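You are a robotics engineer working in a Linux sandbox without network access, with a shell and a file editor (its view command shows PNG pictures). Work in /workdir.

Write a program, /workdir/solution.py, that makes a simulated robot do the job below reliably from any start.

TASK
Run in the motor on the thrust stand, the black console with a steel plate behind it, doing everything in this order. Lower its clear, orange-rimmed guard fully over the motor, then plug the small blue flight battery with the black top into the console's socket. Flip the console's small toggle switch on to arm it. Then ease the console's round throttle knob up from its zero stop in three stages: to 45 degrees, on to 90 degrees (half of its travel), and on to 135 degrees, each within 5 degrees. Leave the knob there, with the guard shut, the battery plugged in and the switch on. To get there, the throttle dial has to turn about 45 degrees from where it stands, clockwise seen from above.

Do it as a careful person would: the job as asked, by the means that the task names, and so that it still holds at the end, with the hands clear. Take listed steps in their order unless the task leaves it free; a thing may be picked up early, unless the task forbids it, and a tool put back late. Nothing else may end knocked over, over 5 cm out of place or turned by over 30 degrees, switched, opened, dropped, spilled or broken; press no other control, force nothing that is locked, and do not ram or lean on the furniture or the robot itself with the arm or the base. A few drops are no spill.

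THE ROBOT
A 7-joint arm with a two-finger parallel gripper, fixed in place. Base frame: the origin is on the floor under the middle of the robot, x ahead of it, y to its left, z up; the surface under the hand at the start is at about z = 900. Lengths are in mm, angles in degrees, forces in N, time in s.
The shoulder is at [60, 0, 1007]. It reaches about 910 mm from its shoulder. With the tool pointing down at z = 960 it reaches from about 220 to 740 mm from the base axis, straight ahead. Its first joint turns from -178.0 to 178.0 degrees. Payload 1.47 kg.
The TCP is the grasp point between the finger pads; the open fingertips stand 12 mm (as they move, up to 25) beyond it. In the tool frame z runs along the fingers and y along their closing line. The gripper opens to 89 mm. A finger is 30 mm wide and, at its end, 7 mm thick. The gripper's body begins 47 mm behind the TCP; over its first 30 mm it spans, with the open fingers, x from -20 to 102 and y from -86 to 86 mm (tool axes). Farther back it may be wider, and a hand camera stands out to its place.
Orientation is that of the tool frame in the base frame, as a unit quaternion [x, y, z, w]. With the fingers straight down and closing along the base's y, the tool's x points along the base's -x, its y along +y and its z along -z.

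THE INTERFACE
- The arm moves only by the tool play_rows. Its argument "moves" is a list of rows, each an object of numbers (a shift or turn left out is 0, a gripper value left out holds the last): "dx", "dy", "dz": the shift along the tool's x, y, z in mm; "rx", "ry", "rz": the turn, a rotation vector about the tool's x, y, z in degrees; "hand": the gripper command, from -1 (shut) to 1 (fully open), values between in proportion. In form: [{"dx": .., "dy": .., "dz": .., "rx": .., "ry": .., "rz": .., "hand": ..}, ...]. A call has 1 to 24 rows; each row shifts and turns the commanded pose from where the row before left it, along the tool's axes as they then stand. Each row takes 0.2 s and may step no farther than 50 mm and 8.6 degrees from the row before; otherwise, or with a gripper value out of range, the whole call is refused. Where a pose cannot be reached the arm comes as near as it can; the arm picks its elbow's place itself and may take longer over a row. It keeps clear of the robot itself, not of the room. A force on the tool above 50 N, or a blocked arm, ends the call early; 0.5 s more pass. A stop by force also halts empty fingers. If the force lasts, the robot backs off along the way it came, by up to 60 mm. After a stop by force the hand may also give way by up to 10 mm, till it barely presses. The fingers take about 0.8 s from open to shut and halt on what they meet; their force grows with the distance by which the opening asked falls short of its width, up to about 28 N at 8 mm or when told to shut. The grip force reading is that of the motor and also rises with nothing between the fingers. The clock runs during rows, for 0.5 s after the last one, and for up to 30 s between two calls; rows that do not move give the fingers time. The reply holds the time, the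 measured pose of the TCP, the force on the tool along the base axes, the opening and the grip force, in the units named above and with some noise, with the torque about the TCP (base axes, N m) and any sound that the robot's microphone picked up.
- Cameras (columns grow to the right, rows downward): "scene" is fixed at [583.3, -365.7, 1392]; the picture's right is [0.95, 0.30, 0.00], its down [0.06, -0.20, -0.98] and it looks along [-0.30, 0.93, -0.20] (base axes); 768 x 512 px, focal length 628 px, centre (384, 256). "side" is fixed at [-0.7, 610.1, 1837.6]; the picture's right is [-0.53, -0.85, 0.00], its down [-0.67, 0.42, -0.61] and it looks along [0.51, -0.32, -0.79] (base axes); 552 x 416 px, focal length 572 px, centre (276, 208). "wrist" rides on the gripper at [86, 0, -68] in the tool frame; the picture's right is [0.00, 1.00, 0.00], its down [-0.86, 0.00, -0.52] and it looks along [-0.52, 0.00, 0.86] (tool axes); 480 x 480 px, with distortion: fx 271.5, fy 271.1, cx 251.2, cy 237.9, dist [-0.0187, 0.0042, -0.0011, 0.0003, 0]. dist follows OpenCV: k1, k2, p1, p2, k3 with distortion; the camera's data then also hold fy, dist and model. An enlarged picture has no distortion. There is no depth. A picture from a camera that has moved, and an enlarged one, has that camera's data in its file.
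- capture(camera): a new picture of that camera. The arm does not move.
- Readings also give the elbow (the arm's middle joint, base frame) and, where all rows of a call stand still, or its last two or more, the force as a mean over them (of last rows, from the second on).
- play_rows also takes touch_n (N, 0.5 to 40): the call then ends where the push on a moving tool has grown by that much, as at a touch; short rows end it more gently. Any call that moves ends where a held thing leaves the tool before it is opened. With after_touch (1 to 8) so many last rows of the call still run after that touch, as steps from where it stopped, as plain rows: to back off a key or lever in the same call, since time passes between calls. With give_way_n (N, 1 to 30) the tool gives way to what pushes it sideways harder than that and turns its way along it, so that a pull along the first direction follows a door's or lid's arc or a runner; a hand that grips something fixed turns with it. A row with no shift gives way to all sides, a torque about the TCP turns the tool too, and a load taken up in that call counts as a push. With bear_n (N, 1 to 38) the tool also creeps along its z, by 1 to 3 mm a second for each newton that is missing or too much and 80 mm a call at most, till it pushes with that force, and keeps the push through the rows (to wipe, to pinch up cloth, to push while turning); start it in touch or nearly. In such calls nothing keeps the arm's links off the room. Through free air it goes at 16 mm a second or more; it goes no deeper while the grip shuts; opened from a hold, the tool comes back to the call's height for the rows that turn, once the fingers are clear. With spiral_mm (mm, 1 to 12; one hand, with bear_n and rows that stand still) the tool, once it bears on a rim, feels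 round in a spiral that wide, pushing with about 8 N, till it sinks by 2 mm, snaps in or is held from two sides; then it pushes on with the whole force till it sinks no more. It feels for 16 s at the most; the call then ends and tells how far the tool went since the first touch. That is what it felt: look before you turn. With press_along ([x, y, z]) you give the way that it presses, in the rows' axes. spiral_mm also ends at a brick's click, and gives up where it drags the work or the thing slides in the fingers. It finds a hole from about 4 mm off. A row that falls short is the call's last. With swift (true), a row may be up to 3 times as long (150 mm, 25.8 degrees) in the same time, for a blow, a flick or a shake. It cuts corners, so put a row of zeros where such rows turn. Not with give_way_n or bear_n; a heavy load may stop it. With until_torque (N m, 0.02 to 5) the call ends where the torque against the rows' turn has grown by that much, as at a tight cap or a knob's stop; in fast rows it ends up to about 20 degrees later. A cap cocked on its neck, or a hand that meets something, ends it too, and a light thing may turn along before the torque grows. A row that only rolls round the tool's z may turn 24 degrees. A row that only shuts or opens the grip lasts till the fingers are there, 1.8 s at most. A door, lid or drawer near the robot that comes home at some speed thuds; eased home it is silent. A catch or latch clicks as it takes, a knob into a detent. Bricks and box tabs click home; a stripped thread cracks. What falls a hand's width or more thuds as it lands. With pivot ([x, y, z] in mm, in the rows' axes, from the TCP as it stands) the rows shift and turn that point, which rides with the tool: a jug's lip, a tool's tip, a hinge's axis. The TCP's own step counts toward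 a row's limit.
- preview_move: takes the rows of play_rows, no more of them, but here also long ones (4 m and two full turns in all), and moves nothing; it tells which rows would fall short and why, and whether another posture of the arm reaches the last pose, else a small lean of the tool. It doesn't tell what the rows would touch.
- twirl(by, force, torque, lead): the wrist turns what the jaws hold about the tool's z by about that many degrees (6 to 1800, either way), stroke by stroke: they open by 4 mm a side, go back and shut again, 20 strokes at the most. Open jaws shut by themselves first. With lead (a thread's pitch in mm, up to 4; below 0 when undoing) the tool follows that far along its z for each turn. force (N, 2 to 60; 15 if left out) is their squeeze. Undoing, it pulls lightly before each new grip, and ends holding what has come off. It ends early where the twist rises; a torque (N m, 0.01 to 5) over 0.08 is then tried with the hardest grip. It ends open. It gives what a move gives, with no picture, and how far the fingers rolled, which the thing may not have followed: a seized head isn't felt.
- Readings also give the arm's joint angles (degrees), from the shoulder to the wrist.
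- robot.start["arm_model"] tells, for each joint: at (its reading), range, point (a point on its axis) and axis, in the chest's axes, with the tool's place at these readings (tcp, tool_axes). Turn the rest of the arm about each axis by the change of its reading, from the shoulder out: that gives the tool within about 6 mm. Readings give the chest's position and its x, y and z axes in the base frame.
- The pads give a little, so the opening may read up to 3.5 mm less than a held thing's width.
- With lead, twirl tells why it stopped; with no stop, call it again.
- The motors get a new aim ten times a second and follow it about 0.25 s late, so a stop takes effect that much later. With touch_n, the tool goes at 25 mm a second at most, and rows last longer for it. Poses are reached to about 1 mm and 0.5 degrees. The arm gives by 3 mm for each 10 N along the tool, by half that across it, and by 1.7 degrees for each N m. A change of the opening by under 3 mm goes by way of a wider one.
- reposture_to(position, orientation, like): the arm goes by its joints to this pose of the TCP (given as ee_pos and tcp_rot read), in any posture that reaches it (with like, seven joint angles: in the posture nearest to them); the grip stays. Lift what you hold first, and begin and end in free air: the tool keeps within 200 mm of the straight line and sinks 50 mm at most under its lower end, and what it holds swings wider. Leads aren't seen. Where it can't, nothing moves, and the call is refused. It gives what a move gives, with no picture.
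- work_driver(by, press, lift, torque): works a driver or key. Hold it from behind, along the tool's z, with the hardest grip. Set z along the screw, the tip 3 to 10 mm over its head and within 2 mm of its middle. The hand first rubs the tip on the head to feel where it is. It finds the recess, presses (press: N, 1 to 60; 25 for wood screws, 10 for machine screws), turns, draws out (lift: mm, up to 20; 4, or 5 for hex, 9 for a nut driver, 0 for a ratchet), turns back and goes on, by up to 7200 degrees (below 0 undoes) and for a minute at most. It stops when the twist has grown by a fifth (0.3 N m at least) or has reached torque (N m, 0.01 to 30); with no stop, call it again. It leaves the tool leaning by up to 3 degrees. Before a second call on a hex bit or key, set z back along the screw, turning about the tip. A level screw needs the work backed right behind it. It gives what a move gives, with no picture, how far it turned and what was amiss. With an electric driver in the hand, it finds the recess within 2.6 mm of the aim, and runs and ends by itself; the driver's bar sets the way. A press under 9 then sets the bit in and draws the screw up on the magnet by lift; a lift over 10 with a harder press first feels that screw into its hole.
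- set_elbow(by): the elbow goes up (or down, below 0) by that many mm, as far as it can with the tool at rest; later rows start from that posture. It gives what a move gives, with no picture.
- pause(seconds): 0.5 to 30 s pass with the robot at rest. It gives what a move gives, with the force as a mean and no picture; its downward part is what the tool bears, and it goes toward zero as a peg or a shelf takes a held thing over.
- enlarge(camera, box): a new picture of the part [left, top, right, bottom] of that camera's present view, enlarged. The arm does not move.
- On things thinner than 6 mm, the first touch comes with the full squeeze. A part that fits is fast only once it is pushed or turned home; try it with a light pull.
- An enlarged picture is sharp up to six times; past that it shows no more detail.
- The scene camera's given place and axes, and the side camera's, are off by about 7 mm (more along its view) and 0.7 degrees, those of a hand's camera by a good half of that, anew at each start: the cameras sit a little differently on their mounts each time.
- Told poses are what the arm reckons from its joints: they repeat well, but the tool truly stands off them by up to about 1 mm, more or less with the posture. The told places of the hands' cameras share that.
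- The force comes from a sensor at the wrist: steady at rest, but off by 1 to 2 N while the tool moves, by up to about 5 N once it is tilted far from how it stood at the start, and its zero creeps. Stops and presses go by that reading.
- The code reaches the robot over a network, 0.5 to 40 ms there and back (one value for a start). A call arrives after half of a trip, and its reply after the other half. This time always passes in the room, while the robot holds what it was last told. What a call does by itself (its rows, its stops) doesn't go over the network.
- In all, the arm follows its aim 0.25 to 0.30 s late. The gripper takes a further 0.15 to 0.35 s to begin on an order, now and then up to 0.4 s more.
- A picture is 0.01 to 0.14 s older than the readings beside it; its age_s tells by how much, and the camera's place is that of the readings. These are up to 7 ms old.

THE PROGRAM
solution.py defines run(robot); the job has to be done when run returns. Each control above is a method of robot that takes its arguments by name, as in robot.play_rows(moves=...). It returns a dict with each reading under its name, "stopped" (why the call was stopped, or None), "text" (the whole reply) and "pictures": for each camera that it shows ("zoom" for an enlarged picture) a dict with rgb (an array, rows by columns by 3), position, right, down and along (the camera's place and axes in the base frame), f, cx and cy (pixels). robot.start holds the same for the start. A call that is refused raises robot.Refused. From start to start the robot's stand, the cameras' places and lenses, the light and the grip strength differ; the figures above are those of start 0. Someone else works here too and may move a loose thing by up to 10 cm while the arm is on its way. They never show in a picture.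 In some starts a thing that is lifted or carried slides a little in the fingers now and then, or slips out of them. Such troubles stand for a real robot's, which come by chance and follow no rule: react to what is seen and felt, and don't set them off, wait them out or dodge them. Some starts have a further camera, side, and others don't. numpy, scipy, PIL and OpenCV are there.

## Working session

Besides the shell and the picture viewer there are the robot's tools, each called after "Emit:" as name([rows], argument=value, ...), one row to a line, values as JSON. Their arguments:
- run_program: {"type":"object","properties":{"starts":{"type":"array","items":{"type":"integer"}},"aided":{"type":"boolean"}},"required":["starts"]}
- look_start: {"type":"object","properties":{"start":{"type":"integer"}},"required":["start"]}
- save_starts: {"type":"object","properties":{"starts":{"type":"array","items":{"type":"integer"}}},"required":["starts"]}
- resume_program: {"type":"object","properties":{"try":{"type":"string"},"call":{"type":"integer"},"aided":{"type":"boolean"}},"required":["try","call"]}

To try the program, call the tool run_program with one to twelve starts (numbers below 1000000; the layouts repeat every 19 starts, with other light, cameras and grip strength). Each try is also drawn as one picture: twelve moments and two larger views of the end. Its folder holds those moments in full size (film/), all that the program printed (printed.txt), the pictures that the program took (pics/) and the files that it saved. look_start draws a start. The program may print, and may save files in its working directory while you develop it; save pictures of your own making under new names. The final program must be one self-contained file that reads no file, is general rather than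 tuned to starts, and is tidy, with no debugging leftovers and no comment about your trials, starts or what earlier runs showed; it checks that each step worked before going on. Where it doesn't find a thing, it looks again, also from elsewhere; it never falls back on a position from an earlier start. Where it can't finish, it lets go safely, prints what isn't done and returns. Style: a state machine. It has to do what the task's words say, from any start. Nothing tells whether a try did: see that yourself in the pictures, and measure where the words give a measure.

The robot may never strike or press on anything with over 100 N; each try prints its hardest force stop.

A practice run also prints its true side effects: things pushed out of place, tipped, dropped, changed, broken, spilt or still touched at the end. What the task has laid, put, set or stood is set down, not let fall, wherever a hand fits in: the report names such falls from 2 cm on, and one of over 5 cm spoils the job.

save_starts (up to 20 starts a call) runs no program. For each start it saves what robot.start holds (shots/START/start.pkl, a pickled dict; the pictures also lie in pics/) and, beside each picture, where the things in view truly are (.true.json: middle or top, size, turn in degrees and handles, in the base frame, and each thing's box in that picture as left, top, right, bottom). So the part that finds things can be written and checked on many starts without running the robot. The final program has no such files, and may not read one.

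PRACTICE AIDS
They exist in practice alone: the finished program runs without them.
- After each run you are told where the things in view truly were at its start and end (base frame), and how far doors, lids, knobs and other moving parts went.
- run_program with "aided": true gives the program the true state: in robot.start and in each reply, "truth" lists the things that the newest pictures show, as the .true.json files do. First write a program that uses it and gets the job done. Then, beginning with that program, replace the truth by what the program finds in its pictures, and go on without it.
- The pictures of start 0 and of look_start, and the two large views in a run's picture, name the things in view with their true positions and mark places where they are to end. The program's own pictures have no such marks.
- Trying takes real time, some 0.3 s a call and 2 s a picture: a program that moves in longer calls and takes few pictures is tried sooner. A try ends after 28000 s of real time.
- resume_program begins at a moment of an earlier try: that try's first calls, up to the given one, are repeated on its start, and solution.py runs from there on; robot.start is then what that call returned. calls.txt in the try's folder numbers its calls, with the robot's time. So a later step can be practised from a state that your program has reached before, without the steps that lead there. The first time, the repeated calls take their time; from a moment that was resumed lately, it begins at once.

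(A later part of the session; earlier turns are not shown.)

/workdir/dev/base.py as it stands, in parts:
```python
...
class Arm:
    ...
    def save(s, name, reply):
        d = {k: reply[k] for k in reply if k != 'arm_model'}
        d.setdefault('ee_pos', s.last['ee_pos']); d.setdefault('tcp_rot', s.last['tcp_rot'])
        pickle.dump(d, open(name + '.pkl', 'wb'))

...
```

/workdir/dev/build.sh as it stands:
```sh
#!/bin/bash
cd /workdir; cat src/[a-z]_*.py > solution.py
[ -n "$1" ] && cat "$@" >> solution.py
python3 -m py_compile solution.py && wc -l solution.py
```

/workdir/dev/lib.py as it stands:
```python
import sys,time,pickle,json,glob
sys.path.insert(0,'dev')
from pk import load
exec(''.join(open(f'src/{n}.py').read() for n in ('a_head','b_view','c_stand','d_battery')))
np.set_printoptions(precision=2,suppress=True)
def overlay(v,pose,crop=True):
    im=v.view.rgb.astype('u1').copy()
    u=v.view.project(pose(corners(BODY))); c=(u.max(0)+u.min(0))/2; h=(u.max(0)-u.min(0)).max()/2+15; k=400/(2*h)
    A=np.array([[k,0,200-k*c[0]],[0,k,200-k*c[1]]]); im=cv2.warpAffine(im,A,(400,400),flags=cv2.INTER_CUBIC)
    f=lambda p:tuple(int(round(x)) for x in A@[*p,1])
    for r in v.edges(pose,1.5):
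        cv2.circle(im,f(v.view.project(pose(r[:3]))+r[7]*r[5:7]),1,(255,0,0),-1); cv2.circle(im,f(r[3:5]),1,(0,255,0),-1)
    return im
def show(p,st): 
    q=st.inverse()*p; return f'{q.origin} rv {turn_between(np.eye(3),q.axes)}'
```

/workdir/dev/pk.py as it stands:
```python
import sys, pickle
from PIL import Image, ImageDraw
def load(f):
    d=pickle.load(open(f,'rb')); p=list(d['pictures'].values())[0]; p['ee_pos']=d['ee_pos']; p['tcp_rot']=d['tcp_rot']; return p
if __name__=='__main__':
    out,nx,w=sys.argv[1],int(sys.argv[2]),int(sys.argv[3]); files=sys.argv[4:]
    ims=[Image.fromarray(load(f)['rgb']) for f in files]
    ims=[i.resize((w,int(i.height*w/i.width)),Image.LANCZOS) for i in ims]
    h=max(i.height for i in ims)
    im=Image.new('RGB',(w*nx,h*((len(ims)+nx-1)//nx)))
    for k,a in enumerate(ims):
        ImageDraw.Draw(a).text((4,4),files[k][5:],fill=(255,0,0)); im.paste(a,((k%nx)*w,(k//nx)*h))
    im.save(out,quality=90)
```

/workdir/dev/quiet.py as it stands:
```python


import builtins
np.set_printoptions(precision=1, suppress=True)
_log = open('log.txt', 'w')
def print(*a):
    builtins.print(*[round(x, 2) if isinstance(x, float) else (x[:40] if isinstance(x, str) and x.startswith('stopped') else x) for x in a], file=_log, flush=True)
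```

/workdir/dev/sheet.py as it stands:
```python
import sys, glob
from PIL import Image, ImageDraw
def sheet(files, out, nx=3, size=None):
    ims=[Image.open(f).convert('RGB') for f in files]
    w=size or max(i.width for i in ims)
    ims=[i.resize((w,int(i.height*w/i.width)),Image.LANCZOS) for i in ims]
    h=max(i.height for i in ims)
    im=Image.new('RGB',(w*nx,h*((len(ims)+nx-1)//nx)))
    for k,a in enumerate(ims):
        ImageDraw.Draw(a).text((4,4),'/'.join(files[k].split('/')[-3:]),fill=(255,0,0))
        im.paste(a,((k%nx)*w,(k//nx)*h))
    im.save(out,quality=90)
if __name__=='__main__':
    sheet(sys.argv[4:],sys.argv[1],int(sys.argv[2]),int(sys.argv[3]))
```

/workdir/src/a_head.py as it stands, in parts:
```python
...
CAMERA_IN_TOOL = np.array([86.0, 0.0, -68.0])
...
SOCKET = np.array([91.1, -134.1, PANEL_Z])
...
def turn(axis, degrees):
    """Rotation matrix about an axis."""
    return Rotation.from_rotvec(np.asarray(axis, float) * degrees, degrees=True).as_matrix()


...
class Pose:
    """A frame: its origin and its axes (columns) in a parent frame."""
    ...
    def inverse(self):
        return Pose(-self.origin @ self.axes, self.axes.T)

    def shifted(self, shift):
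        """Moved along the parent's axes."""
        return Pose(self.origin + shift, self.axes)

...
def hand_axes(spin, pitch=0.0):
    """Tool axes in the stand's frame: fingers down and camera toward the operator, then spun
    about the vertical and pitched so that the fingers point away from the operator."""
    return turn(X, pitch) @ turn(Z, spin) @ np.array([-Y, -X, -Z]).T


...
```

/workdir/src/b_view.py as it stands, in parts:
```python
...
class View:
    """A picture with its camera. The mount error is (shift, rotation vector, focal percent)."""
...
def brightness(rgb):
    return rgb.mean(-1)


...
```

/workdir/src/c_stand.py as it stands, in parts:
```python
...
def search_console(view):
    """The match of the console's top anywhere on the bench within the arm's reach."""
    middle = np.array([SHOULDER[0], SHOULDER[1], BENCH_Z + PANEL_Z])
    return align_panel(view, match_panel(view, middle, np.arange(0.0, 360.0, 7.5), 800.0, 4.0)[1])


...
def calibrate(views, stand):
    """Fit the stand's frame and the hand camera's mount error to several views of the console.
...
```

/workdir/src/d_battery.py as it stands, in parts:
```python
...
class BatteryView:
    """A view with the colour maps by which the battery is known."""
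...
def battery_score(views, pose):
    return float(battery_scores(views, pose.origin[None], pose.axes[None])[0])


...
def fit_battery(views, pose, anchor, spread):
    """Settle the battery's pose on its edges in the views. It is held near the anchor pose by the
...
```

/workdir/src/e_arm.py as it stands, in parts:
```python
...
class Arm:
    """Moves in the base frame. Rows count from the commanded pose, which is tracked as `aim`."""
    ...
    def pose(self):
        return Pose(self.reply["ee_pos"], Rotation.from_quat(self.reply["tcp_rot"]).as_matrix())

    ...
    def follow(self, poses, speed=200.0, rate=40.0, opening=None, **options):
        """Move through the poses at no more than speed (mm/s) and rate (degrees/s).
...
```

```bash
cd /workdir && for s in 2 3 4; do echo == $s; cat runs/010_start$s/log.txt | cut -c1-170; done; grep -h -E "mouth|push|seated" runs/010_start{9,10,11}/log.txt
```

```text
== 2
inspect 0.83 [-0.5 -0.5  0. ] 59.13
display dark
inspect 0.83 [-0.5 -0.5  0. ] 0.66
display dark
guesses [(0.86, array([ 172.8, -232.9,   -2.1]))]
battery 0.88 [ 169.4 -231.    -0.2] [-0.3  0.4 -0.1]
foot 0.86 [ 169.7 -231.    -0.5]
hold [71.1 73.1] [-0.6 -0.2  0.9] [-0.3  0.3  0. ] 34.8
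hold [83.9 83.9] [ 0.5  0.2 -1.2] [-0.   0.5 -0.1] 34.8
mouth None [-0.9  0.1  5.4] [ 0.1  0.  -1.9]
push None [-0.7  1.  -1.2] [-4.9  3.3 20.1]  34.8
seated 0.87 [ 0.3 -0.2 -0.5]
inspect 0.59 [ 1.8 -0.5  0. ] 0.62
display dark
guesses [(0.84, array([  90.1, -135.3,   36.6]))]
battery 0.91 [  91.  -134.3   35.5] [-0.  -0.2 -0. ]
foot 0.86 [  91.7 -133.6   35.5]
hold [41.1 85. ] [  0.2   2.5 -18. ] [ 2.   0.9 -0.7] 35.5
hold [85.  85.3] [0.2 0.5 0.1] [ 0.4 -0.2  0.1] 35.5
mouth stopped in row 8: the force on the tool  [ 0.3 -0.2  8.6] [ 0.1  0.  -1.8]
push stopped in row 13: the force on the tool [1.1 1.2 6.8] [-0.3 -0.8 -2.2]  34.8
seated 0.3 [-0.1  1.  -0.4]
inspect 0.83 [-0.5 -0.5  0. ] 0.61
display dark
guesses [(0.83, array([ 102. , -324.1,   18.8])), (0.82, array([ 101.6, -322.4,   18.2]))]
battery 0.87 [  96.9 -324.2   30.8] [-102.1    3.7   -0.9]
Not done: plug in the battery, arm the switch, turn the throttle to 45 degrees, turn the throttle to 90 degrees, turn the throttle to 135 degrees.
== 3
inspect 0.81 [1. 1. 0.] 59.92
display dark
inspect 0.81 [1. 1. 0.] 0.83
display dark
guesses [(0.87, array([ 173.3, -231.1,   -0.8]))]
battery 0.89 [ 169.1 -231.7   -0.7] [ 0.  -0.1  0. ]
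foot 0.86 [ 169.1 -232.2   -0.9]
hold [81.8 70.1] [ 0.3 -0.2 -0.4] [0.  0.7 0. ] 34.8
hold [78.6 84.4] [-0.6 -0.   2.3] [-0.4 -3.6 -0.1] 34.8
mouth stopped in row 9: the force on the tool  [-0.4  0.1 11.6] [-0.7  0.4  0.3]
hold [83.6 75.9] [ 0.6 -0.1 -2.5] [ 0.3  3.8 -0.1] 34.8
mouth stopped in row 7: the force on the tool  [-0.3  0.2  8.6] [-0.7  0.3  0. ]
push None [ 1.7  4.2 -3. ] [-2.1 -2.1 18.7]  34.8
seated 0.24 [-2.7  0.4 -6.6]
inspect 0.81 [1. 1. 0.] 0.67
display dark
guesses [(0.8, array([  51.7, -322.8,   17.5]))]
battery 0.84 [  48.1 -323.9   25.6] [-95.8  20.6 -15.6]
Not done: plug in the battery, arm the switch, turn the throttle to 45 degrees, turn the throttle to 90 degrees, turn the throttle to 135 degrees.
== 4
inspect 0.84 [ 1.  -0.5  0. ] 59.71
display dark
inspect 0.84 [ 1.  -0.5  0. ] 0.49
display dark
guesses [(0.86, array([ 173.5, -229.2,   -0.1]))]
battery 0.85 [ 169.2 -229.8   -0.6] [-0.   0.1 -0. ]
foot 0.86 [ 169.5 -229.4   -0.3]
hold [78.5 78.4] [-0.5 -0.1 -0.5] [-0.   0.7  0.2] 34.8
hold [79.2 79.2] [-0.3 -0.3  0.3] [0.1 0.  0.2] 34.8
mouth stopped in row 8: the force on the tool  [-0.2  0.1  6.9] [ 0.2 -0.4 -1.2]
push None [ 0.   1.7 -0.8] [-3.1  3.  21. ] snap 34.8
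seated 0.87 [0.3 1.6 0.3]
inspect 0.21 [-48.1  87.4   0. ] 0.61
display safe
switch stopped in row 15: the force on the tool [  41.2 -160.1   76.5] snapclick
inspect 0.29 [ 3.3 -0.6  0. ] 0.5
display armed
knob -0.06
knob 45.71
knob 89.37
knob 134.73
inspect 0.29 [ 3.3 -0.6  0. ] 0.52
display armed
Done: guard shut, battery plugged in, switch on, throttle run up.
mouth None [-0.2  0.7  7.1] [0.6 0.4 1.4]
push None [ 0.3  2.1 -1. ] [-1.8 -2.3 20.7]  34.9
seated 0.87 [0.3 1.6 0.1]
mouth stopped in row 8: the force on the tool  [0.3 0.3 6. ] [-0.1 -0.1  0.1]
push stopped in row 16: the force on the tool [ 1.2  0.9 -0.6] [0.  0.3 1.4] snap 34.9
seated 0.86 [0.8 0.7 0.6]
mouth stopped in row 8: the force on the tool  [0.5 0.8 6.7] [ 0.5 -0.3 -1.1]
push stopped in row 16: the force on the tool [ 0.2  1.  -0.5] [-0.7  0.2  1. ] snap 34.8
seated 0.86 [ 0.6  0.8 -0.4]
```

View /workdir/runs/010_start2/film.png

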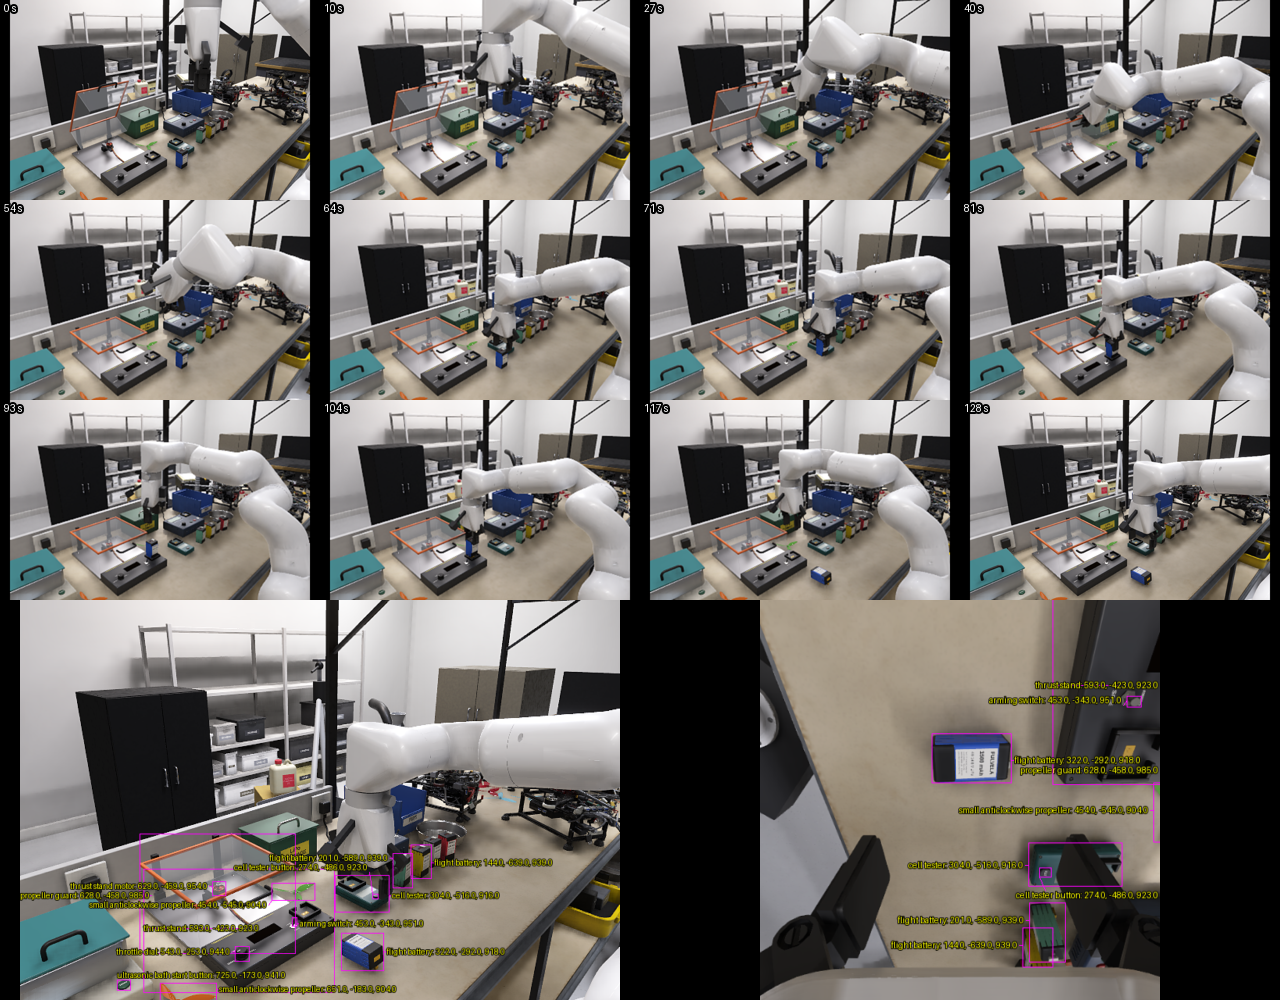

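```bash
cd /workdir && ls runs/010_start2/pics | grep png | tr '\n' ' '; echo; ls runs/010_start3/pics | grep png | tr '\n' ' '; a=($(ls runs/010_start2/pics/*.png | tail -16 | head -13)); b=($(ls runs/010_start3/pics/*.png | tail -10 | head -5)); python3 dev/sheet.py v/s.png 6 300 ${a[@]} ${b[@]}
```

```text
000_scene.png 000_side.png 000_wrist.png 001_scene.png 002_wrist.png 003_side.png 006_wrist.png 008_zoom.png 010_zoom.png 013_zoom.png 015_zoom.png 017_zoom.png 022_wrist.png 023_zoom.png 038_wrist.png 039_zoom.png 042_wrist.png 045_zoom.png 047_zoom.png 051_zoom.png 057_zoom.png 059_zoom.png 067_zoom.png 071_wrist.png 072_zoom.png 075_wrist.png 078_zoom.png 080_zoom.png 084_zoom.png 091_zoom.png 093_zoom.png 101_zoom.png 104_wrist.png 105_zoom.png 109_wrist.png 111_zoom.png 113_zoom.png 
000_scene.png 000_side.png 000_wrist.png 001_scene.png 002_wrist.png 003_side.png 006_wrist.png 008_zoom.png 010_zoom.png 013_zoom.png 015_zoom.png 017_zoom.png 022_wrist.png 023_zoom.png 038_wrist.png 039_zoom.png 042_wrist.png 045_zoom.png 047_zoom.png 051_zoom.png 057_zoom.png 059_zoom.png 063_zoom.png 070_zoom.png 074_wrist.png 075_zoom.png 078_wrist.png 081_zoom.png 083_zoom.png 
```

View /workdir/v/s.png

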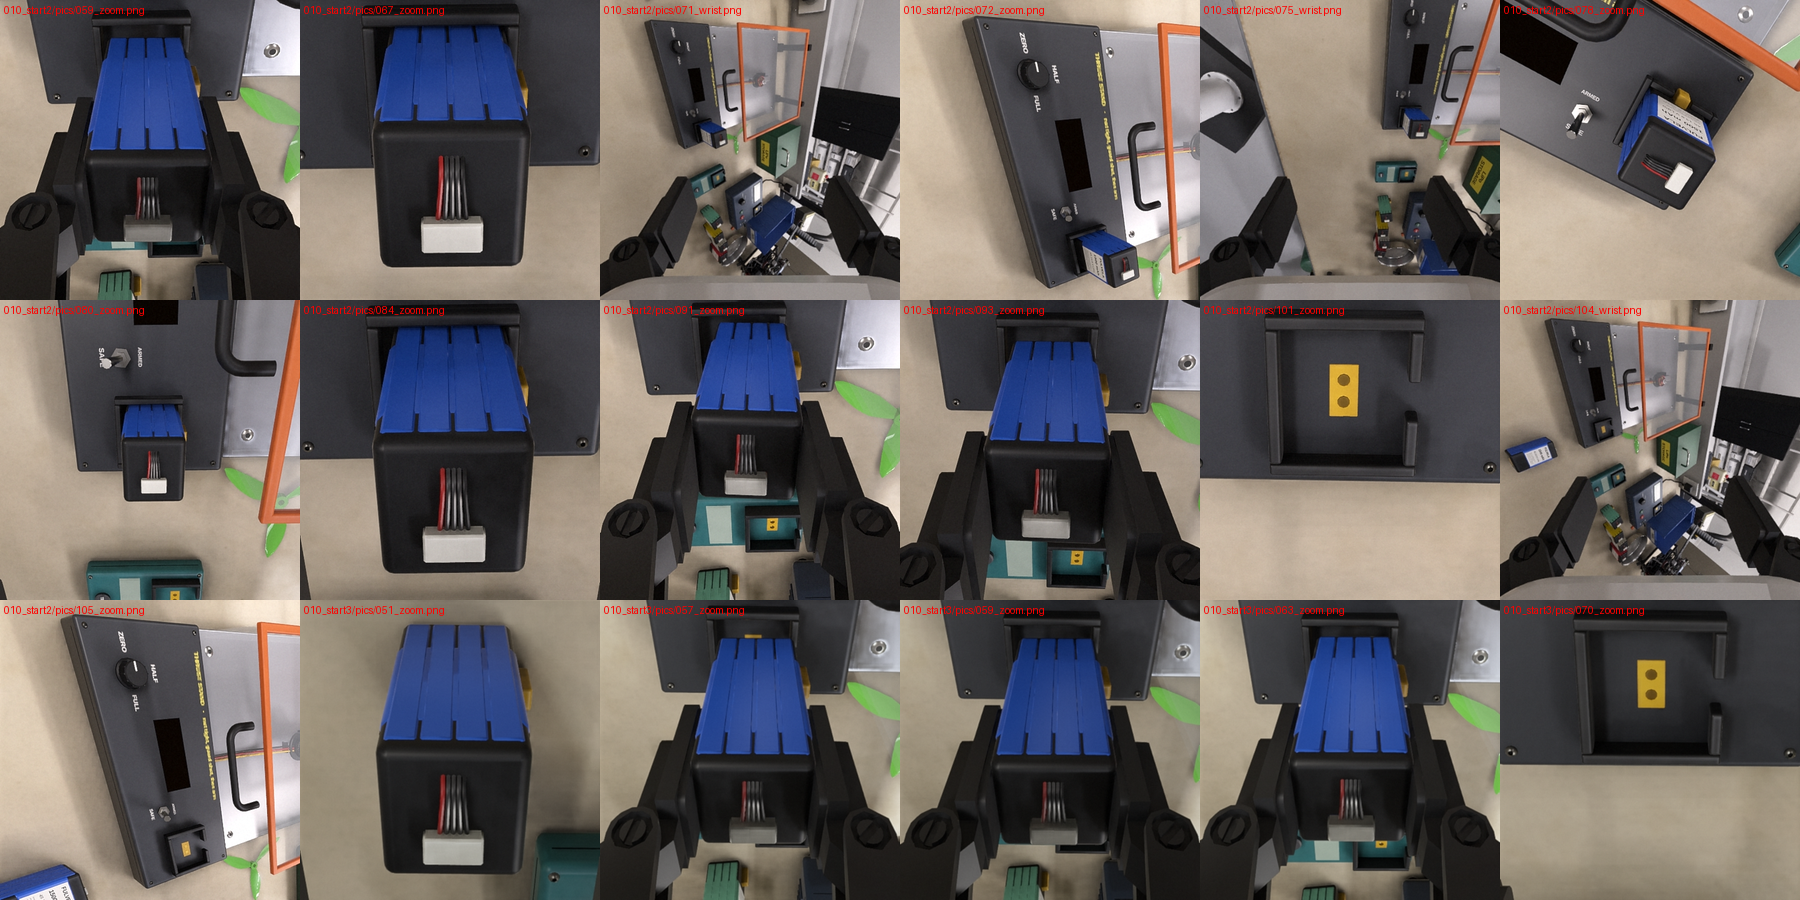

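```bash
cd /workdir && sed -n '44,60p' runs/010_start3/calls.txt | tr '\n' ';'; echo; sed -n '44,58p' runs/010_start2/calls.txt | tr '\n' ';'; echo; python3 -c "
import json,glob
d=json.load(open(glob.glob('shots/3/pics/*scene*.true.json')[0]))
print(json.dumps(d)[:900])
"
```

```text
44 66.5 s play_rows;45 68.3 s play_rows;46 70.4 s play_rows;47 70.4 s enlarge;48 71.6 s play_rows;49 71.6 s enlarge;50 74.2 s play_rows;51 74.9 s play_rows;52 74.9 s enlarge;53 77.2 s play_rows;54 81.1 s play_rows;55 82.5 s play_rows;56 83.8 s play_rows;57 85.6 s play_rows;58 85.6 s enlarge;59 88.4 s play_rows;60 89.3 s set_elbow;
44 69.0 s play_rows;45 70.7 s play_rows;46 72.8 s play_rows;47 72.9 s enlarge;48 74.0 s play_rows;49 74.0 s enlarge;50 76.2 s play_rows;51 79.7 s play_rows;52 81.2 s play_rows;53 82.6 s play_rows;54 84.3 s play_rows;55 84.3 s enlarge;56 86.2 s play_rows;57 87.0 s set_elbow;58 87.1 s capture;
{"time_s": 0.0, "things": [{"name": "propeller guard", "centre": [553.0, 582.0, 1110.0], "handles": [[507.0, 536.0, 1241.0]], "moves": "turns", "axis": [-0.71, 0.71, 0.0], "pivot": [617.0, 646.0, 1018.0], "now": 60.0, "shut_open": [0.0, 100.0], "box": [167, 216, 343, 384]}, {"name": "thrust stand", "centre": [494.0, 523.0, 923.0], "size": [250.0, 380.0, 47.0], "yaw": -45.0, "tilt": 0, "foot_top_z": [900.0, 947.0], "box": [174, 356, 411, 472]}, {"name": "arming switch", "centre": [413.0, 382.0, 951.0], "handles": [[412.0, 381.0, 956.0]], "moves": "turns", "axis": [-0.71, 0.71, 0.0], "pivot": [416.0, 386.0, 939.0], "now": -0.0, "shut_open": [0.0, 40.0], "box": [366, 392, 372, 403]}, {"name": "throttle dial", "centre": [324.0, 472.0, 944.0], "handles": [[324.0, 472.0, 946.0]], "moves": "turns", "axis": [0.0, 0.0, -1.0], "pivot": [324.0, 472.0, 936.0], "now": 0.0, "shut_open": [0.0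, 180.0], 
```

```bash
cd /workdir && cat > dev/x_push.py <<'EOF'


LAY={'A':(494,523,-45),'B':(629,-459,-135),'C':(593,-423,-135)}
def truth(robot, arm, tag):
    r = robot.enlarge(camera="wrist", box=[100,60,400,360])
    T = r['truth']
    st = [t for t in T if t['name']=='thrust stand']
    b = [t for t in T if t['name']=='flight battery']
    x,y,yaw = min(LAY.values(), key=lambda l: np.hypot(l[0]-arm.pose.origin[0], l[1]-arm.pose.origin[1])) if not st else (*st[0]['centre'][:2], st[0]['yaw'])
    S = Pose([x,y,900], turn(Z,yaw)).inverse()
    b = min(b, key=lambda t: np.linalg.norm(np.subtract(t['centre'], arm.pose.origin)))
    print(tag, 'tcp', S(arm.pose.origin)-SOCKET, 'bat', S(b['centre'])-SOCKET, b['yaw']-yaw, b['tilt'], 'F', S.axes@arm.force, arm.width, arm.heard); arm.heard=''

def run(robot):
    arm = Arm(robot)
    truth(robot, arm, 'start')
    for k in range(12):
        arm.follow([arm.aim.shifted(-(3.0 if k else 4.0) * Z)], speed=8.0)
        truth(robot, arm, k)
EOF
dev/build.sh dev/x_push.py dev/quiet.py
```

```text
1102 solution.py
```

Emit:
resume_program(try="010_start3", call=52, aided=true)

```text
start 3: the program ran to its end; ended at 87 s after 25 calls; force stops 0; side effects: pack is still touched; picture: runs/011_start3/film.png
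truly, at the start (base frame, mm): propeller guard middle [553.0, 582.0, 1110.0], turned to 60.0 degrees (shut 0.0, open 100.0); thrust stand middle [494.0, 523.0, 923.0], turned -45.0 degrees; arming switch middle [413.0, 382.0, 951.0], turned to -0.0 degrees (shut 0.0, open 40.0); throttle dial middle [324.0, 472.0, 944.0], turned to 0.0 degrees (shut 0.0, open 180.0); flight battery middle [455.0, 243.0, 939.0], turned -45.0 degrees
truly, at the end (base frame, mm): propeller guard middle [529.0, 557.0, 985.0], turned to -0.0 degrees (shut 0.0, open 100.0); thrust stand middle [494.0, 523.0, 923.0], turned -45.0 degrees; arming switch middle [413.0, 382.0, 951.0], turned to -0.0 degrees (shut 0.0, open 40.0); throttle dial middle [324.0, 472.0, 944.0], turned to 0.0 degrees (shut 0.0, open 180.0); flight battery middle [471.0, 369.0, 985.0], turned -45.0 degrees; small anticlockwise propeller middle [616.0, 383.0, 904.0], turned -45.0 degrees; cell tester middle [587.0, 234.0, 916.0], turned -45.0 degrees; cell tester button middle [556.0, 203.0, 923.0], slid to -0.0 (shut 0.0, open 2.0); thrust stand motor middle [530.0, 559.0, 954.0], turned to -0.0 degrees (shut 0.0, open 360.0); flight battery middle [659.0, 130.0, 939.0], turned -36.0 degrees; charger mode dial middle [737.0, 207.0, 962.0], turned to 0.0 degrees (shut 0.0, open 120.0); battery tin lid middle [776.0, 445.0, 1005.0], turned to -0.0 degrees (shut 0.0, open 105.0); small anticlockwise propeller middle [253.0, 580.0, 904.0], turned 45.0 degrees; battery tin middle [778.0, 446.0, 950.0], turned -45.0 degrees; ultrasonic bath start button middle [244.0, 654.0, 941.0], slid to -0.0 (shut 0.0, open 2.0); battery charger middle [805.0, 198.0, 932.0], turned -45.0 degrees
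truly, parts that move: propeller guard turns from 0 (shut) to 100 (open) degrees: 60 at the start, -0 to 60 on the way, -0 at the end; arming switch turns from 0 (shut) to 40 (open) degrees: -0 at the start, -0 to -0 on the way, -0 at the end; throttle dial turns from 0 (shut) to 180 (open) degrees: 0 at the start, 0 to 0 on the way, 0 at the end; thrust stand motor turns from 0 (shut) to 360 (open) degrees: -0 at the start, -0 to -0 on the way, -0 at the end; ultrasonic bath start button slides from 0 (shut) to 2 (open) mm: -0 at the start, -0 to -0 on the way, -0 at the end; cell tester button slides from 0 (shut) to 2 (open) mm: -0 at the start, -0 to -0 on the way, -0 at the end; ultrasonic bath lid turns from 0 (shut) to 100 (open) degrees: -0 at the start, -0 to -0 on the way, -0 at the end; charger mode dial turns from 0 (shut) to 120 (open) degrees: 0 at the start, 0 to 0 on the way, 0 at the end
```

Emit:
resume_program(try="010_start2", call=49, aided=true)

```text
start 2: the program ran to its end; ended at 86 s after 25 calls; force stops 0; side effects: pack is still touched; picture: runs/012_start2/film.png
truly, at the start (base frame, mm): propeller guard middle [652.0, -482.0, 1110.0], turned to 60.0 degrees (shut 0.0, open 100.0); thrust stand middle [593.0, -423.0, 923.0], turned -135.0 degrees; arming switch middle [453.0, -343.0, 951.0], turned to -0.0 degrees (shut 0.0, open 40.0); throttle dial middle [543.0, -253.0, 944.0], turned to 0.0 degrees (shut 0.0, open 180.0)
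truly, at the end (base frame, mm): propeller guard middle [628.0, -458.0, 985.0], turned to -0.0 degrees (shut 0.0, open 100.0); thrust stand middle [593.0, -423.0, 923.0], turned -135.0 degrees; arming switch middle [453.0, -343.0, 951.0], turned to -0.0 degrees (shut 0.0, open 40.0); throttle dial middle [543.0, -253.0, 944.0], turned to 0.0 degrees (shut 0.0, open 180.0); flight battery middle [437.0, -397.0, 975.0], turned -135.0 degrees; small anticlockwise propeller middle [454.0, -545.0, 904.0], turned -135.0 degrees; cell tester middle [304.0, -516.0, 916.0], turned -135.0 degrees; cell tester button middle [274.0, -486.0, 923.0], slid to -0.0 (shut 0.0, open 2.0); thrust stand motor middle [629.0, -459.0, 954.0], turned to -0.0 degrees (shut 0.0, open 360.0); flight battery middle [201.0, -589.0, 939.0], turned -126.0 degrees; charger mode dial middle [277.0, -666.0, 962.0], turned to 0.0 degrees (shut 0.0, open 120.0); small anticlockwise propeller middle [651.0, -183.0, 904.0], turned -45.0 degrees; battery tin lid middle [515.0, -706.0, 1005.0], turned to -0.0 degrees (shut 0.0, open 105.0); battery tin middle [516.0, -707.0, 950.0], turned -135.0 degrees; ultrasonic bath start button middle [725.0, -173.0, 941.0], slid to -0.0 (shut 0.0, open 2.0); charger start button middle [233.0, -707.0, 955.0], slid to -0.0 (shut 0.0, open 2.0)
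truly, parts that move: propeller guard turns from 0 (shut) to 100 (open) degrees: 60 at the start, -0 to 60 on the way, -0 at the end; arming switch turns from 0 (shut) to 40 (open) degrees: -0 at the start, -0 to -0 on the way, -0 at the end; throttle dial turns from 0 (shut) to 180 (open) degrees: 0 at the start, 0 to 0 on the way, 0 at the end; thrust stand motor turns from 0 (shut) to 360 (open) degrees: -0 at the start, -0 to -0 on the way, -0 at the end; ultrasonic bath start button slides from 0 (shut) to 2 (open) mm: -0 at the start, -0 to -0 on the way, -0 at the end; cell tester button slides from 0 (shut) to 2 (open) mm: -0 at the start, -0 to -0 on the way, -0 at the end; ultrasonic bath lid turns from 0 (shut) to 100 (open) degrees: -0 at the start, -0 to -0 on the way, -0 at the end; charger mode dial turns from 0 (shut) to 120 (open) degrees: 0 at the start, 0 to 0 on the way, 0 at the end
```

```bash
cd /workdir && cat runs/011_start3/log.txt runs/012_start2/log.txt
```

```text
start tcp [ 3.6  2.5 83.8] bat [ 2.2  5.4 55. ] 0.0 3 F [-0.4 -0.3 -1.8] 34.8 
0 tcp [ 3.2  2.3 80.2] bat [ 2.2  5.4 51. ] 0.0 3 F [-0.3 -0.  -2. ] 34.8 
1 tcp [ 3.2  2.5 79.5] bat [ 2.2  5.4 50. ] 0.0 3 F [-0.4 -0.8  2. ] 34.8 
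2 tcp [ 3.   2.5 79.4] bat [ 2.2  5.4 50. ] 0.0 3 F [-0.6 -2.3  6.5] 34.8 
3 tcp [ 2.7  2.5 79.2] bat [ 2.2  5.4 50. ] 0.0 3 F [-0.9 -4.  10.1] 34.8 
4 tcp [ 1.6  2.5 78.2] bat [ 0.8  5.4 49. ] 0.0 1 F [-2.8 -5.5 13.6] 34.8 
5 tcp [ 1.   2.6 77.6] bat [ 0.1  6.1 49. ] 1.0 1 F [-2.4 -7.5 17.2] 34.8 
6 tcp [ 1.7  3.4 76.2] bat [ 0.8  6.8 49. ] 1.0 2 F [-1.9 -6.2 18.8] 34.8 
7 tcp [ 2.3  3.5 73.1] bat [ 0.8  6.8 49. ] 1.0 2 F [-1.7 -5.2 18. ] 34.8 
8 tcp [ 2.6  3.8 70.3] bat [ 1.5  7.5 49. ] 1.0 2 F [-1.1 -3.8 18.5] 34.8 
9 tcp [ 3.   4.2 67.9] bat [ 1.5  7.5 49. ] 1.0 2 F [-1.2 -3.9 18.8] 34.8 
10 tcp [ 2.8  5.  65.7] bat [ 0.8  8.2 49. ] 0.0 2 F [-1.1 -2.8 18.8] 34.8 
11 tcp [ 3.4  5.3 62.5] bat [ 1.5  8.9 49. ] 0.0 3 F [-0.9 -0.9 18.7] 34.8 
start tcp [-0.3  0.7 80.3] bat [ 0.8  5.4 56. ] -1.0 1 F [-0.1  0.  -1.7] 34.8 
0 tcp [-0.3  0.9 76.7] bat [ 0.8  5.4 52. ] -1.0 1 F [-0.1  0.2 -2.1] 34.8 
1 tcp [-0.3  1.  73.4] bat [ 0.8  5.4 49. ] -1.0 1 F [-0.1  0.2 -1.8] 34.8 
2 tcp [-0.3  1.  70.9] bat [ 0.8  5.4 47. ] -1.0 1 F [-0.  -0.1 -1.5] 34.8 
3 tcp [-0.2  1.1 67.7] bat [ 0.8  5.4 43. ] -1.0 1 F [ 0.   0.1 -1.7] 34.8 
4 tcp [-0.4  1.2 65. ] bat [ 0.8  5.4 41. ] -1.0 1 F [-0.1 -0.1 -1.5] 34.8 
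5 tcp [-0.1  1.1 64.1] bat [ 0.8  5.4 40. ] -1.0 1 F [ 0.4 -0.8  2.8] 34.8 
6 tcp [ 0.   1.2 64. ] bat [ 0.8  5.4 40. ] 0.0 0 F [ 0.3 -1.4  5.6] 34.8 
7 tcp [-0.   1.3 63.9] bat [ 0.8  5.4 40. ] 0.0 0 F [-0.  -2.8 10.1] 34.8 
8 tcp [-0.   1.3 63.7] bat [ 0.8  5.4 40. ] 0.0 0 F [ 0.4 -1.2 13.3] 34.8 
9 tcp [ 0.   1.4 63.6] bat [ 0.8  5.4 39. ] 0.0 0 F [ 0.1 -3.  17.4] 34.8 
10 tcp [ 0.   1.4 63.6] bat [ 0.8  5.4 39. ] 0.0 0 F [ 0.1 -4.9 21.7] 34.8 
11 tcp [ 0.2  1.7 63.2] bat [ 0.8  5.4 39. ] 0.0 0 F [-0.3 -6.8 25.5] 35.2 
```

```bash
cd /workdir && cat > dev/x_grid.py <<'EOF'


def run(robot):
    arm = Arm(robot)
    S = Pose([593,-423,900], turn(Z,-135))
    top = arm.aim
    for dy in (-3,-2,-1,0,1,2):
        row=[]
        for dx in (-2,-1,0,1,2,3):
            p = top.shifted(S.axes @ [dx,dy,0])
            arm.follow([p], speed=30.0)
            arm.follow([p.shifted(-20*Z)], speed=12.0, touch_n=3.0)
            q = S.inverse()(arm.pose.origin)-SOCKET
            row.append('(%4.1f %4.1f)%5.1f' % (q[0], q[1], q[2]-64))
            arm.follow([Pose(arm.aim.origin*[1,1,0]+top.origin*[0,0,1], top.axes)], speed=30.0)
        print(' '.join(row), arm.heard); arm.heard=''
    robot.enlarge(camera="wrist", box=[100,60,400,360])
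EOF
dev/build.sh dev/x_grid.py dev/quiet.py
```

```text
1100 solution.py
```

Emit:
resume_program(try="010_start2", call=49)

```text
start 2: the program ran to its end; ended at 178 s after 109 calls; force stops 0; side effects: pack is still touched; picture: runs/013_start2/film.png
truly, at the start (base frame, mm): propeller guard middle [652.0, -482.0, 1110.0], turned to 60.0 degrees (shut 0.0, open 100.0); thrust stand middle [593.0, -423.0, 923.0], turned -135.0 degrees; arming switch middle [453.0, -343.0, 951.0], turned to -0.0 degrees (shut 0.0, open 40.0); throttle dial middle [543.0, -253.0, 944.0], turned to 0.0 degrees (shut 0.0, open 180.0)
truly, at the end (base frame, mm): propeller guard middle [628.0, -458.0, 985.0], turned to -0.0 degrees (shut 0.0, open 100.0); thrust stand middle [593.0, -423.0, 923.0], turned -135.0 degrees; arming switch middle [453.0, -343.0, 951.0], turned to -0.0 degrees (shut 0.0, open 40.0); throttle dial middle [543.0, -253.0, 944.0], turned to 0.0 degrees (shut 0.0, open 180.0); flight battery middle [436.0, -401.0, 987.0], turned -136.0 degrees; small anticlockwise propeller middle [454.0, -545.0, 904.0], turned -135.0 degrees; cell tester middle [304.0, -516.0, 916.0], turned -135.0 degrees; cell tester button middle [274.0, -486.0, 923.0], slid to -0.0 (shut 0.0, open 2.0); thrust stand motor middle [629.0, -459.0, 954.0], turned to -0.0 degrees (shut 0.0, open 360.0); flight battery middle [201.0, -589.0, 939.0], turned -126.0 degrees; charger mode dial middle [277.0, -666.0, 962.0], turned to 0.0 degrees (shut 0.0, open 120.0); battery tin lid middle [515.0, -706.0, 1005.0], turned to -0.0 degrees (shut 0.0, open 105.0); small anticlockwise propeller middle [651.0, -183.0, 904.0], turned -45.0 degrees; battery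 tin middle [516.0, -707.0, 950.0], turned -135.0 degrees; charger start button middle [233.0, -707.0, 955.0], slid to -0.0 (shut 0.0, open 2.0); ultrasonic bath start button middle [725.0, -173.0, 941.0], slid to -0.0 (shut 0.0, open 2.0)
truly, parts that move: propeller guard turns from 0 (shut) to 100 (open) degrees: 60 at the start, -0 to 60 on the way, -0 at the end; arming switch turns from 0 (shut) to 40 (open) degrees: -0 at the start, -0 to -0 on the way, -0 at the end; throttle dial turns from 0 (shut) to 180 (open) degrees: 0 at the start, 0 to 0 on the way, 0 at the end; cell tester button slides from 0 (shut) to 2 (open) mm: -0 at the start, -0 to -0 on the way, -0 at the end; thrust stand motor turns from 0 (shut) to 360 (open) degrees: -0 at the start, -0 to -0 on the way, -0 at the end; charger mode dial turns from 0 (shut) to 120 (open) degrees: 0 at the start, 0 to 0 on the way, 0 at the end; battery tin lid turns from 0 (shut) to 105 (open) degrees: -0 at the start, -0 to -0 on the way, -0 at the end; ultrasonic bath start button slides from 0 (shut) to 2 (open) mm: -0 at the start, -0 to -0 on the way, -0 at the end
```

```bash
cd /workdir && cat runs/013_start2/log.txt
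```

```text
(-2.4 -2.1)  9.9 (-0.7 -2.7) 10.0 (-0.2 -2.1)  6.5 ( 1.1 -1.9)  4.4 ( 1.7 -2.8) 14.7 ( 2.7 -2.3) 14.1 
(-1.4 -1.2) 11.0 (-1.3 -1.0) 11.8 (-0.9 -1.8) 13.5 ( 1.1 -1.0) 13.9 ( 2.0 -1.9) 14.0 ( 3.4 -1.2) 13.9 
(-1.6 -0.1) 11.8 (-1.2 -0.3) 11.7 (-1.3  0.2) 11.7 ( 1.4 -1.0) 13.8 ( 1.9 -0.6) 13.8 ( 3.2 -0.4) 13.9 
(-1.9  0.7)  6.8 (-2.2  0.4)  7.7 (-1.4  0.5)  9.3 ( 2.6  1.5) 15.1 ( 2.2  0.3) 13.5 ( 2.9  1.2) 13.6 
(-2.4  1.5) 14.7 (-0.7  1.7) 15.0 ( 0.3  1.6) 14.8 ( 0.0  1.8) 14.7 ( 2.9  1.1) 14.7 ( 2.8  1.4) 14.8 
(-2.6  3.6) 14.9 (-1.4  2.1) 14.8 ( 0.3  2.6) 15.0 ( 1.2  2.7) 14.8 ( 1.1  2.6) 14.9 ( 3.5  3.1) 14.8 
```

```bash
cd /workdir && sed -n '47,51p' runs/010_start11/calls.txt | tr '\n' ';'; cat > dev/x_grid.py <<'EOF'


def run(robot):
    arm = Arm(robot)
    S = Pose([593,-423,900], turn(Z,-135))
    top = arm.aim.shifted(4*Z)
    print(S.inverse()(arm.pose.origin)-SOCKET)
    for dy in (0,1,-1,2,-2,-3):
        row=[]
        for dx in (-2,-1,0,1,2):
            p = top.shifted(S.axes @ [dx,dy,0])
            arm.follow([p], speed=30.0)
            arm.follow([p.shifted(-21*Z)], speed=12.0, touch_n=2.0)
            q = S.inverse()(arm.pose.origin)-SOCKET
            b = [t for t in robot.enlarge(camera="wrist", box=[100,60,400,360])['truth'] if t['name']=='flight battery']
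            b = min(b, key=lambda t: np.linalg.norm(np.subtract(t['centre'], arm.pose.origin)))
            row.append('(%4.1f %4.1f %4.1f)%3d' % (q[0], q[1], q[2], b['centre'][2]-975))
            arm.follow([Pose(arm.aim.origin*[1,1,0]+top.origin*[0,0,1], top.axes)], speed=30.0)
        print(' '.join(row), arm.heard); arm.heard=''
EOF
dev/build.sh dev/x_grid.py dev/quiet.py
```

```text
47 73.0 s enlarge;48 74.1 s play_rows;49 74.1 s enlarge;50 76.8 s play_rows;51 80.8 s play_rows;1102 solution.py
```

Emit:
resume_program(try="010_start11", call=49, aided=true)

```text
start 11: the program ran to its end; ended at 193 s after 120 calls; force stops 0; side effects: pack is still touched; picture: runs/014_start11/film.png
truly, at the start (base frame, mm): propeller guard middle [652.0, -482.0, 1110.0], turned to 60.0 degrees (shut 0.0, open 100.0); thrust stand middle [593.0, -423.0, 923.0], turned -135.0 degrees; arming switch middle [453.0, -343.0, 951.0], turned to -0.0 degrees (shut 0.0, open 40.0); throttle dial middle [543.0, -253.0, 944.0], turned to 0.0 degrees (shut 0.0, open 180.0)
truly, at the end (base frame, mm): propeller guard middle [628.0, -458.0, 985.0], turned to -0.0 degrees (shut 0.0, open 100.0); thrust stand middle [593.0, -423.0, 923.0], turned -135.0 degrees; arming switch middle [453.0, -343.0, 951.0], turned to -0.0 degrees (shut 0.0, open 40.0); throttle dial middle [543.0, -253.0, 944.0], turned to 0.0 degrees (shut 0.0, open 180.0); flight battery middle [432.0, -396.0, 998.0], turned -135.0 degrees; small anticlockwise propeller middle [454.0, -545.0, 904.0], turned -135.0 degrees; cell tester button middle [274.0, -486.0, 923.0], slid to -0.0 (shut 0.0, open 2.0); cell tester middle [304.0, -516.0, 916.0], turned -135.0 degrees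; thrust stand motor middle [629.0, -459.0, 954.0], turned to -0.0 degrees (shut 0.0, open 360.0); flight battery middle [201.0, -589.0, 939.0], turned -126.0 degrees; charger mode dial middle [277.0, -666.0, 962.0], turned to 0.0 degrees (shut 0.0, open 120.0); battery tin lid middle [515.0, -706.0, 1005.0], turned to -0.0 degrees (shut 0.0, open 105.0); small anticlockwise propeller middle [651.0, -183.0, 904.0], turned -45.0 degrees; battery tin middle [516.0, -707.0, 950.0], turned -135.0 degrees; charger start button middle [233.0, -707.0, 955.0], slid to -0.0 (shut 0.0, open 2.0); ultrasonic bath start button middle [725.0, -173.0, 941.0], slid to -0.0 (shut 0.0, open 2.0)
truly, parts that move: propeller guard turns from 0 (shut) to 100 (open) degrees: 60 at the start, -0 to 60 on the way, -0 at the end; arming switch turns from 0 (shut) to 40 (open) degrees: -0 at the start, -0 to -0 on the way, -0 at the end; throttle dial turns from 0 (shut) to 180 (open) degrees: 0 at the start, 0 to 0 on the way, 0 at the end; thrust stand motor turns from 0 (shut) to 360 (open) degrees: -0 at the start, -0 to -0 on the way, -0 at the end; cell tester button slides from 0 (shut) to 2 (open) mm: -0 at the start, -0 to -0 on the way, -0 at the end; ultrasonic bath start button slides from 0 (shut) to 2 (open) mm: -0 at the start, -0 to -0 on the way, -0 at the end; ultrasonic bath lid turns from 0 (shut) to 100 (open) degrees: -0 at the start, -0 to -0 on the way, -0 at the end; charger mode dial turns from 0 (shut) to 120 (open) degrees: 0 at the start, 0 to 0 on the way, 0 at the end
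```

```bash
cd /workdir && cat runs/014_start11/log.txt
```

```text
[ 0.9  1.2 87. ]
(-1.2  1.7 70.0)  1 ( 0.5  1.4 77.4)  9 ( 0.6  1.8 76.7)  8 ( 0.5  1.0 78.0) 10 ( 3.8  1.3 78.9) 10 
(-0.8  2.1 70.2)  2 ( 0.3  2.2 70.1)  1 ( 0.5  1.7 77.1)  9 ( 2.5  2.2 70.8)  2 ( 3.6  2.6 79.1) 11 
(-1.7  0.2 79.3) 11 ( 0.5  0.5 76.9)  9 ( 0.6  0.2 77.2)  9 ( 1.2  0.2 76.8)  8 ( 3.4  0.0 79.3) 11 
(-0.9  3.0 79.0) 11 ( 0.3  3.1 79.1) 11 ( 0.6  2.9 79.1) 11 ( 1.7  3.5 79.1) 10 ( 2.9  3.6 78.9) 11 
(-1.3 -1.1 79.2) 11 ( 0.8 -0.7 77.5)  9 ( 1.0 -0.5 76.8)  8 ( 1.1 -1.0 76.9)  8 ( 3.2 -0.7 79.1) 11 
(-1.2 -1.8 79.1) 11 ( 0.5 -2.0 79.2) 11 ( 0.4 -1.5 70.2)  2 ( 1.2 -1.8 79.2) 11 ( 3.0 -1.9 79.1) 11 
```

```bash
cd /workdir && cat >> dev/lib.py <<'EOF'

from PIL import Image
import os
def pic(f):
    d=json.load(open(f[:-4]+'.json')); d['rgb']=np.array(Image.open(f)); return d
def setup(run):
    c=run+'/cal.pkl'
    fs=sorted(glob.glob(run+'/pics/*.png'))
    if not os.path.exists(c):
        z=[f for f in fs if 'zoom' in f][:5]; w=[f for f in fs if 'wrist' in f and f<z[0]][-1]
        s,st=search_console(View(pic(w)))
        st,m=calibrate([View(pic(f)) for f in z],st)
        pickle.dump((st.origin,st.axes,m),open(c,'wb'))
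    o,a,m=pickle.load(open(c,'rb'))
    return Pose(o,a),m,fs
def tool_of(f,run):
    w=View(pic(run+'/pics/000_wrist.png')); v=View(pic(f))
    # nominal start tool: fingers down
    return v.told
EOF
cat > dev/t_hold.py <<'EOF'
exec(open('dev/lib.py').read())
ims=[]
for run,ns in (('runs/010_start3',(57,59)),('runs/010_start2',(57,59,91)),('runs/010_start4',(57,))):
    st,m,fs=setup(run)
    for n in ns:
        v=View(pic(f'{run}/pics/{n:03d}_zoom.png'),m); b=BatteryView(v)
        # tool from camera
        Rc=np.array([[0,1,0],[-0.8572,0,-0.515],[-0.515,0,0.8572]]).T
        tool=v.told*Pose(CAMERA_IN_TOOL,Rotation.from_matrix(Rc).as_matrix()).inverse()
        exp=tool*Pose([0,0,70 if n!=91 else 88],hand_axes(-90)).inverse()
        print(run,n,'p80',np.percentile(brightness(v.rgb),80))
        for sw in (-4,0,4):
            p0=tool*Pose([0,0,0],turn(Y,sw))*tool.inverse()*exp
            p=fit_battery([b],p0,p0,np.array([10,.5,10,.5,10,.5])); print('  ',sw,round(battery_score([b],p),2),show(p,exp))
            if sw==0: ims.append(overlay(b,p))
Image.fromarray(np.vstack([np.hstack(ims[:3]),np.hstack(ims[3:])])).resize((1800,1200)).save('v/s.png')
EOF
python3 dev/t_hold.py
```

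```text
runs/010_start3 57 p80 142.33333
   -4 0.81 [ 0.97 -0.06 -0.85] rv [-0.14  0.67  0.1 ]
   0 0.81 [ 0.96 -0.07 -0.85] rv [-0.14  0.67  0.1 ]
   4 0.81 [ 0.96 -0.07 -0.85] rv [-0.14  0.67  0.1 ]
runs/010_start3 59 p80 130.0
   -4 0.79 [ 0.83 -0.08 -0.61] rv [-0.15  0.6   0.24]
   0 0.79 [ 0.82 -0.08 -0.61] rv [-0.15  0.61  0.24]
   4 0.79 [ 0.82 -0.08 -0.61] rv [-0.15  0.61  0.24]
runs/010_start2 57 p80 146.66667
   -4 0.71 [-0.01  0.22  0.72] rv [-0.16  0.27 -0.02]
   0 0.71 [-0.01  0.22  0.72] rv [-0.16  0.27 -0.02]
   4 0.71 [-0.01  0.22  0.72] rv [-0.16  0.27 -0.02]
runs/010_start2 59 p80 145.66667
   -4 0.84 [ 0.31  0.23 -0.37] rv [-0.14  0.74 -0.04]
   0 0.84 [ 0.34  0.22 -0.41] rv [-0.16  0.75 -0.09]
   4 0.84 [ 0.34  0.23 -0.43] rv [-0.16  0.75 -0.07]
runs/010_start2 91 p80 159.33333
   -4 0.85 [-0.36  2.21 -1.15] rv [ 1.76  0.94 -0.73]
   0 0.85 [-0.49  2.47 -1.01] rv [ 1.95  0.95 -0.77]
   4 0.85 [-0.53  2.53 -0.98] rv [ 1.99  0.96 -0.78]
runs/010_start4 57 p80 115.0
   -4 0.79 [ 0.53 -0.05 -0.81] rv [-0.14  0.96  0.19]
   0 0.79 [ 0.53 -0.05 -0.81] rv [-0.14  0.96  0.19]
   4 0.79 [ 0.52 -0.05 -0.81] rv [-0.14  0.96  0.19]
```

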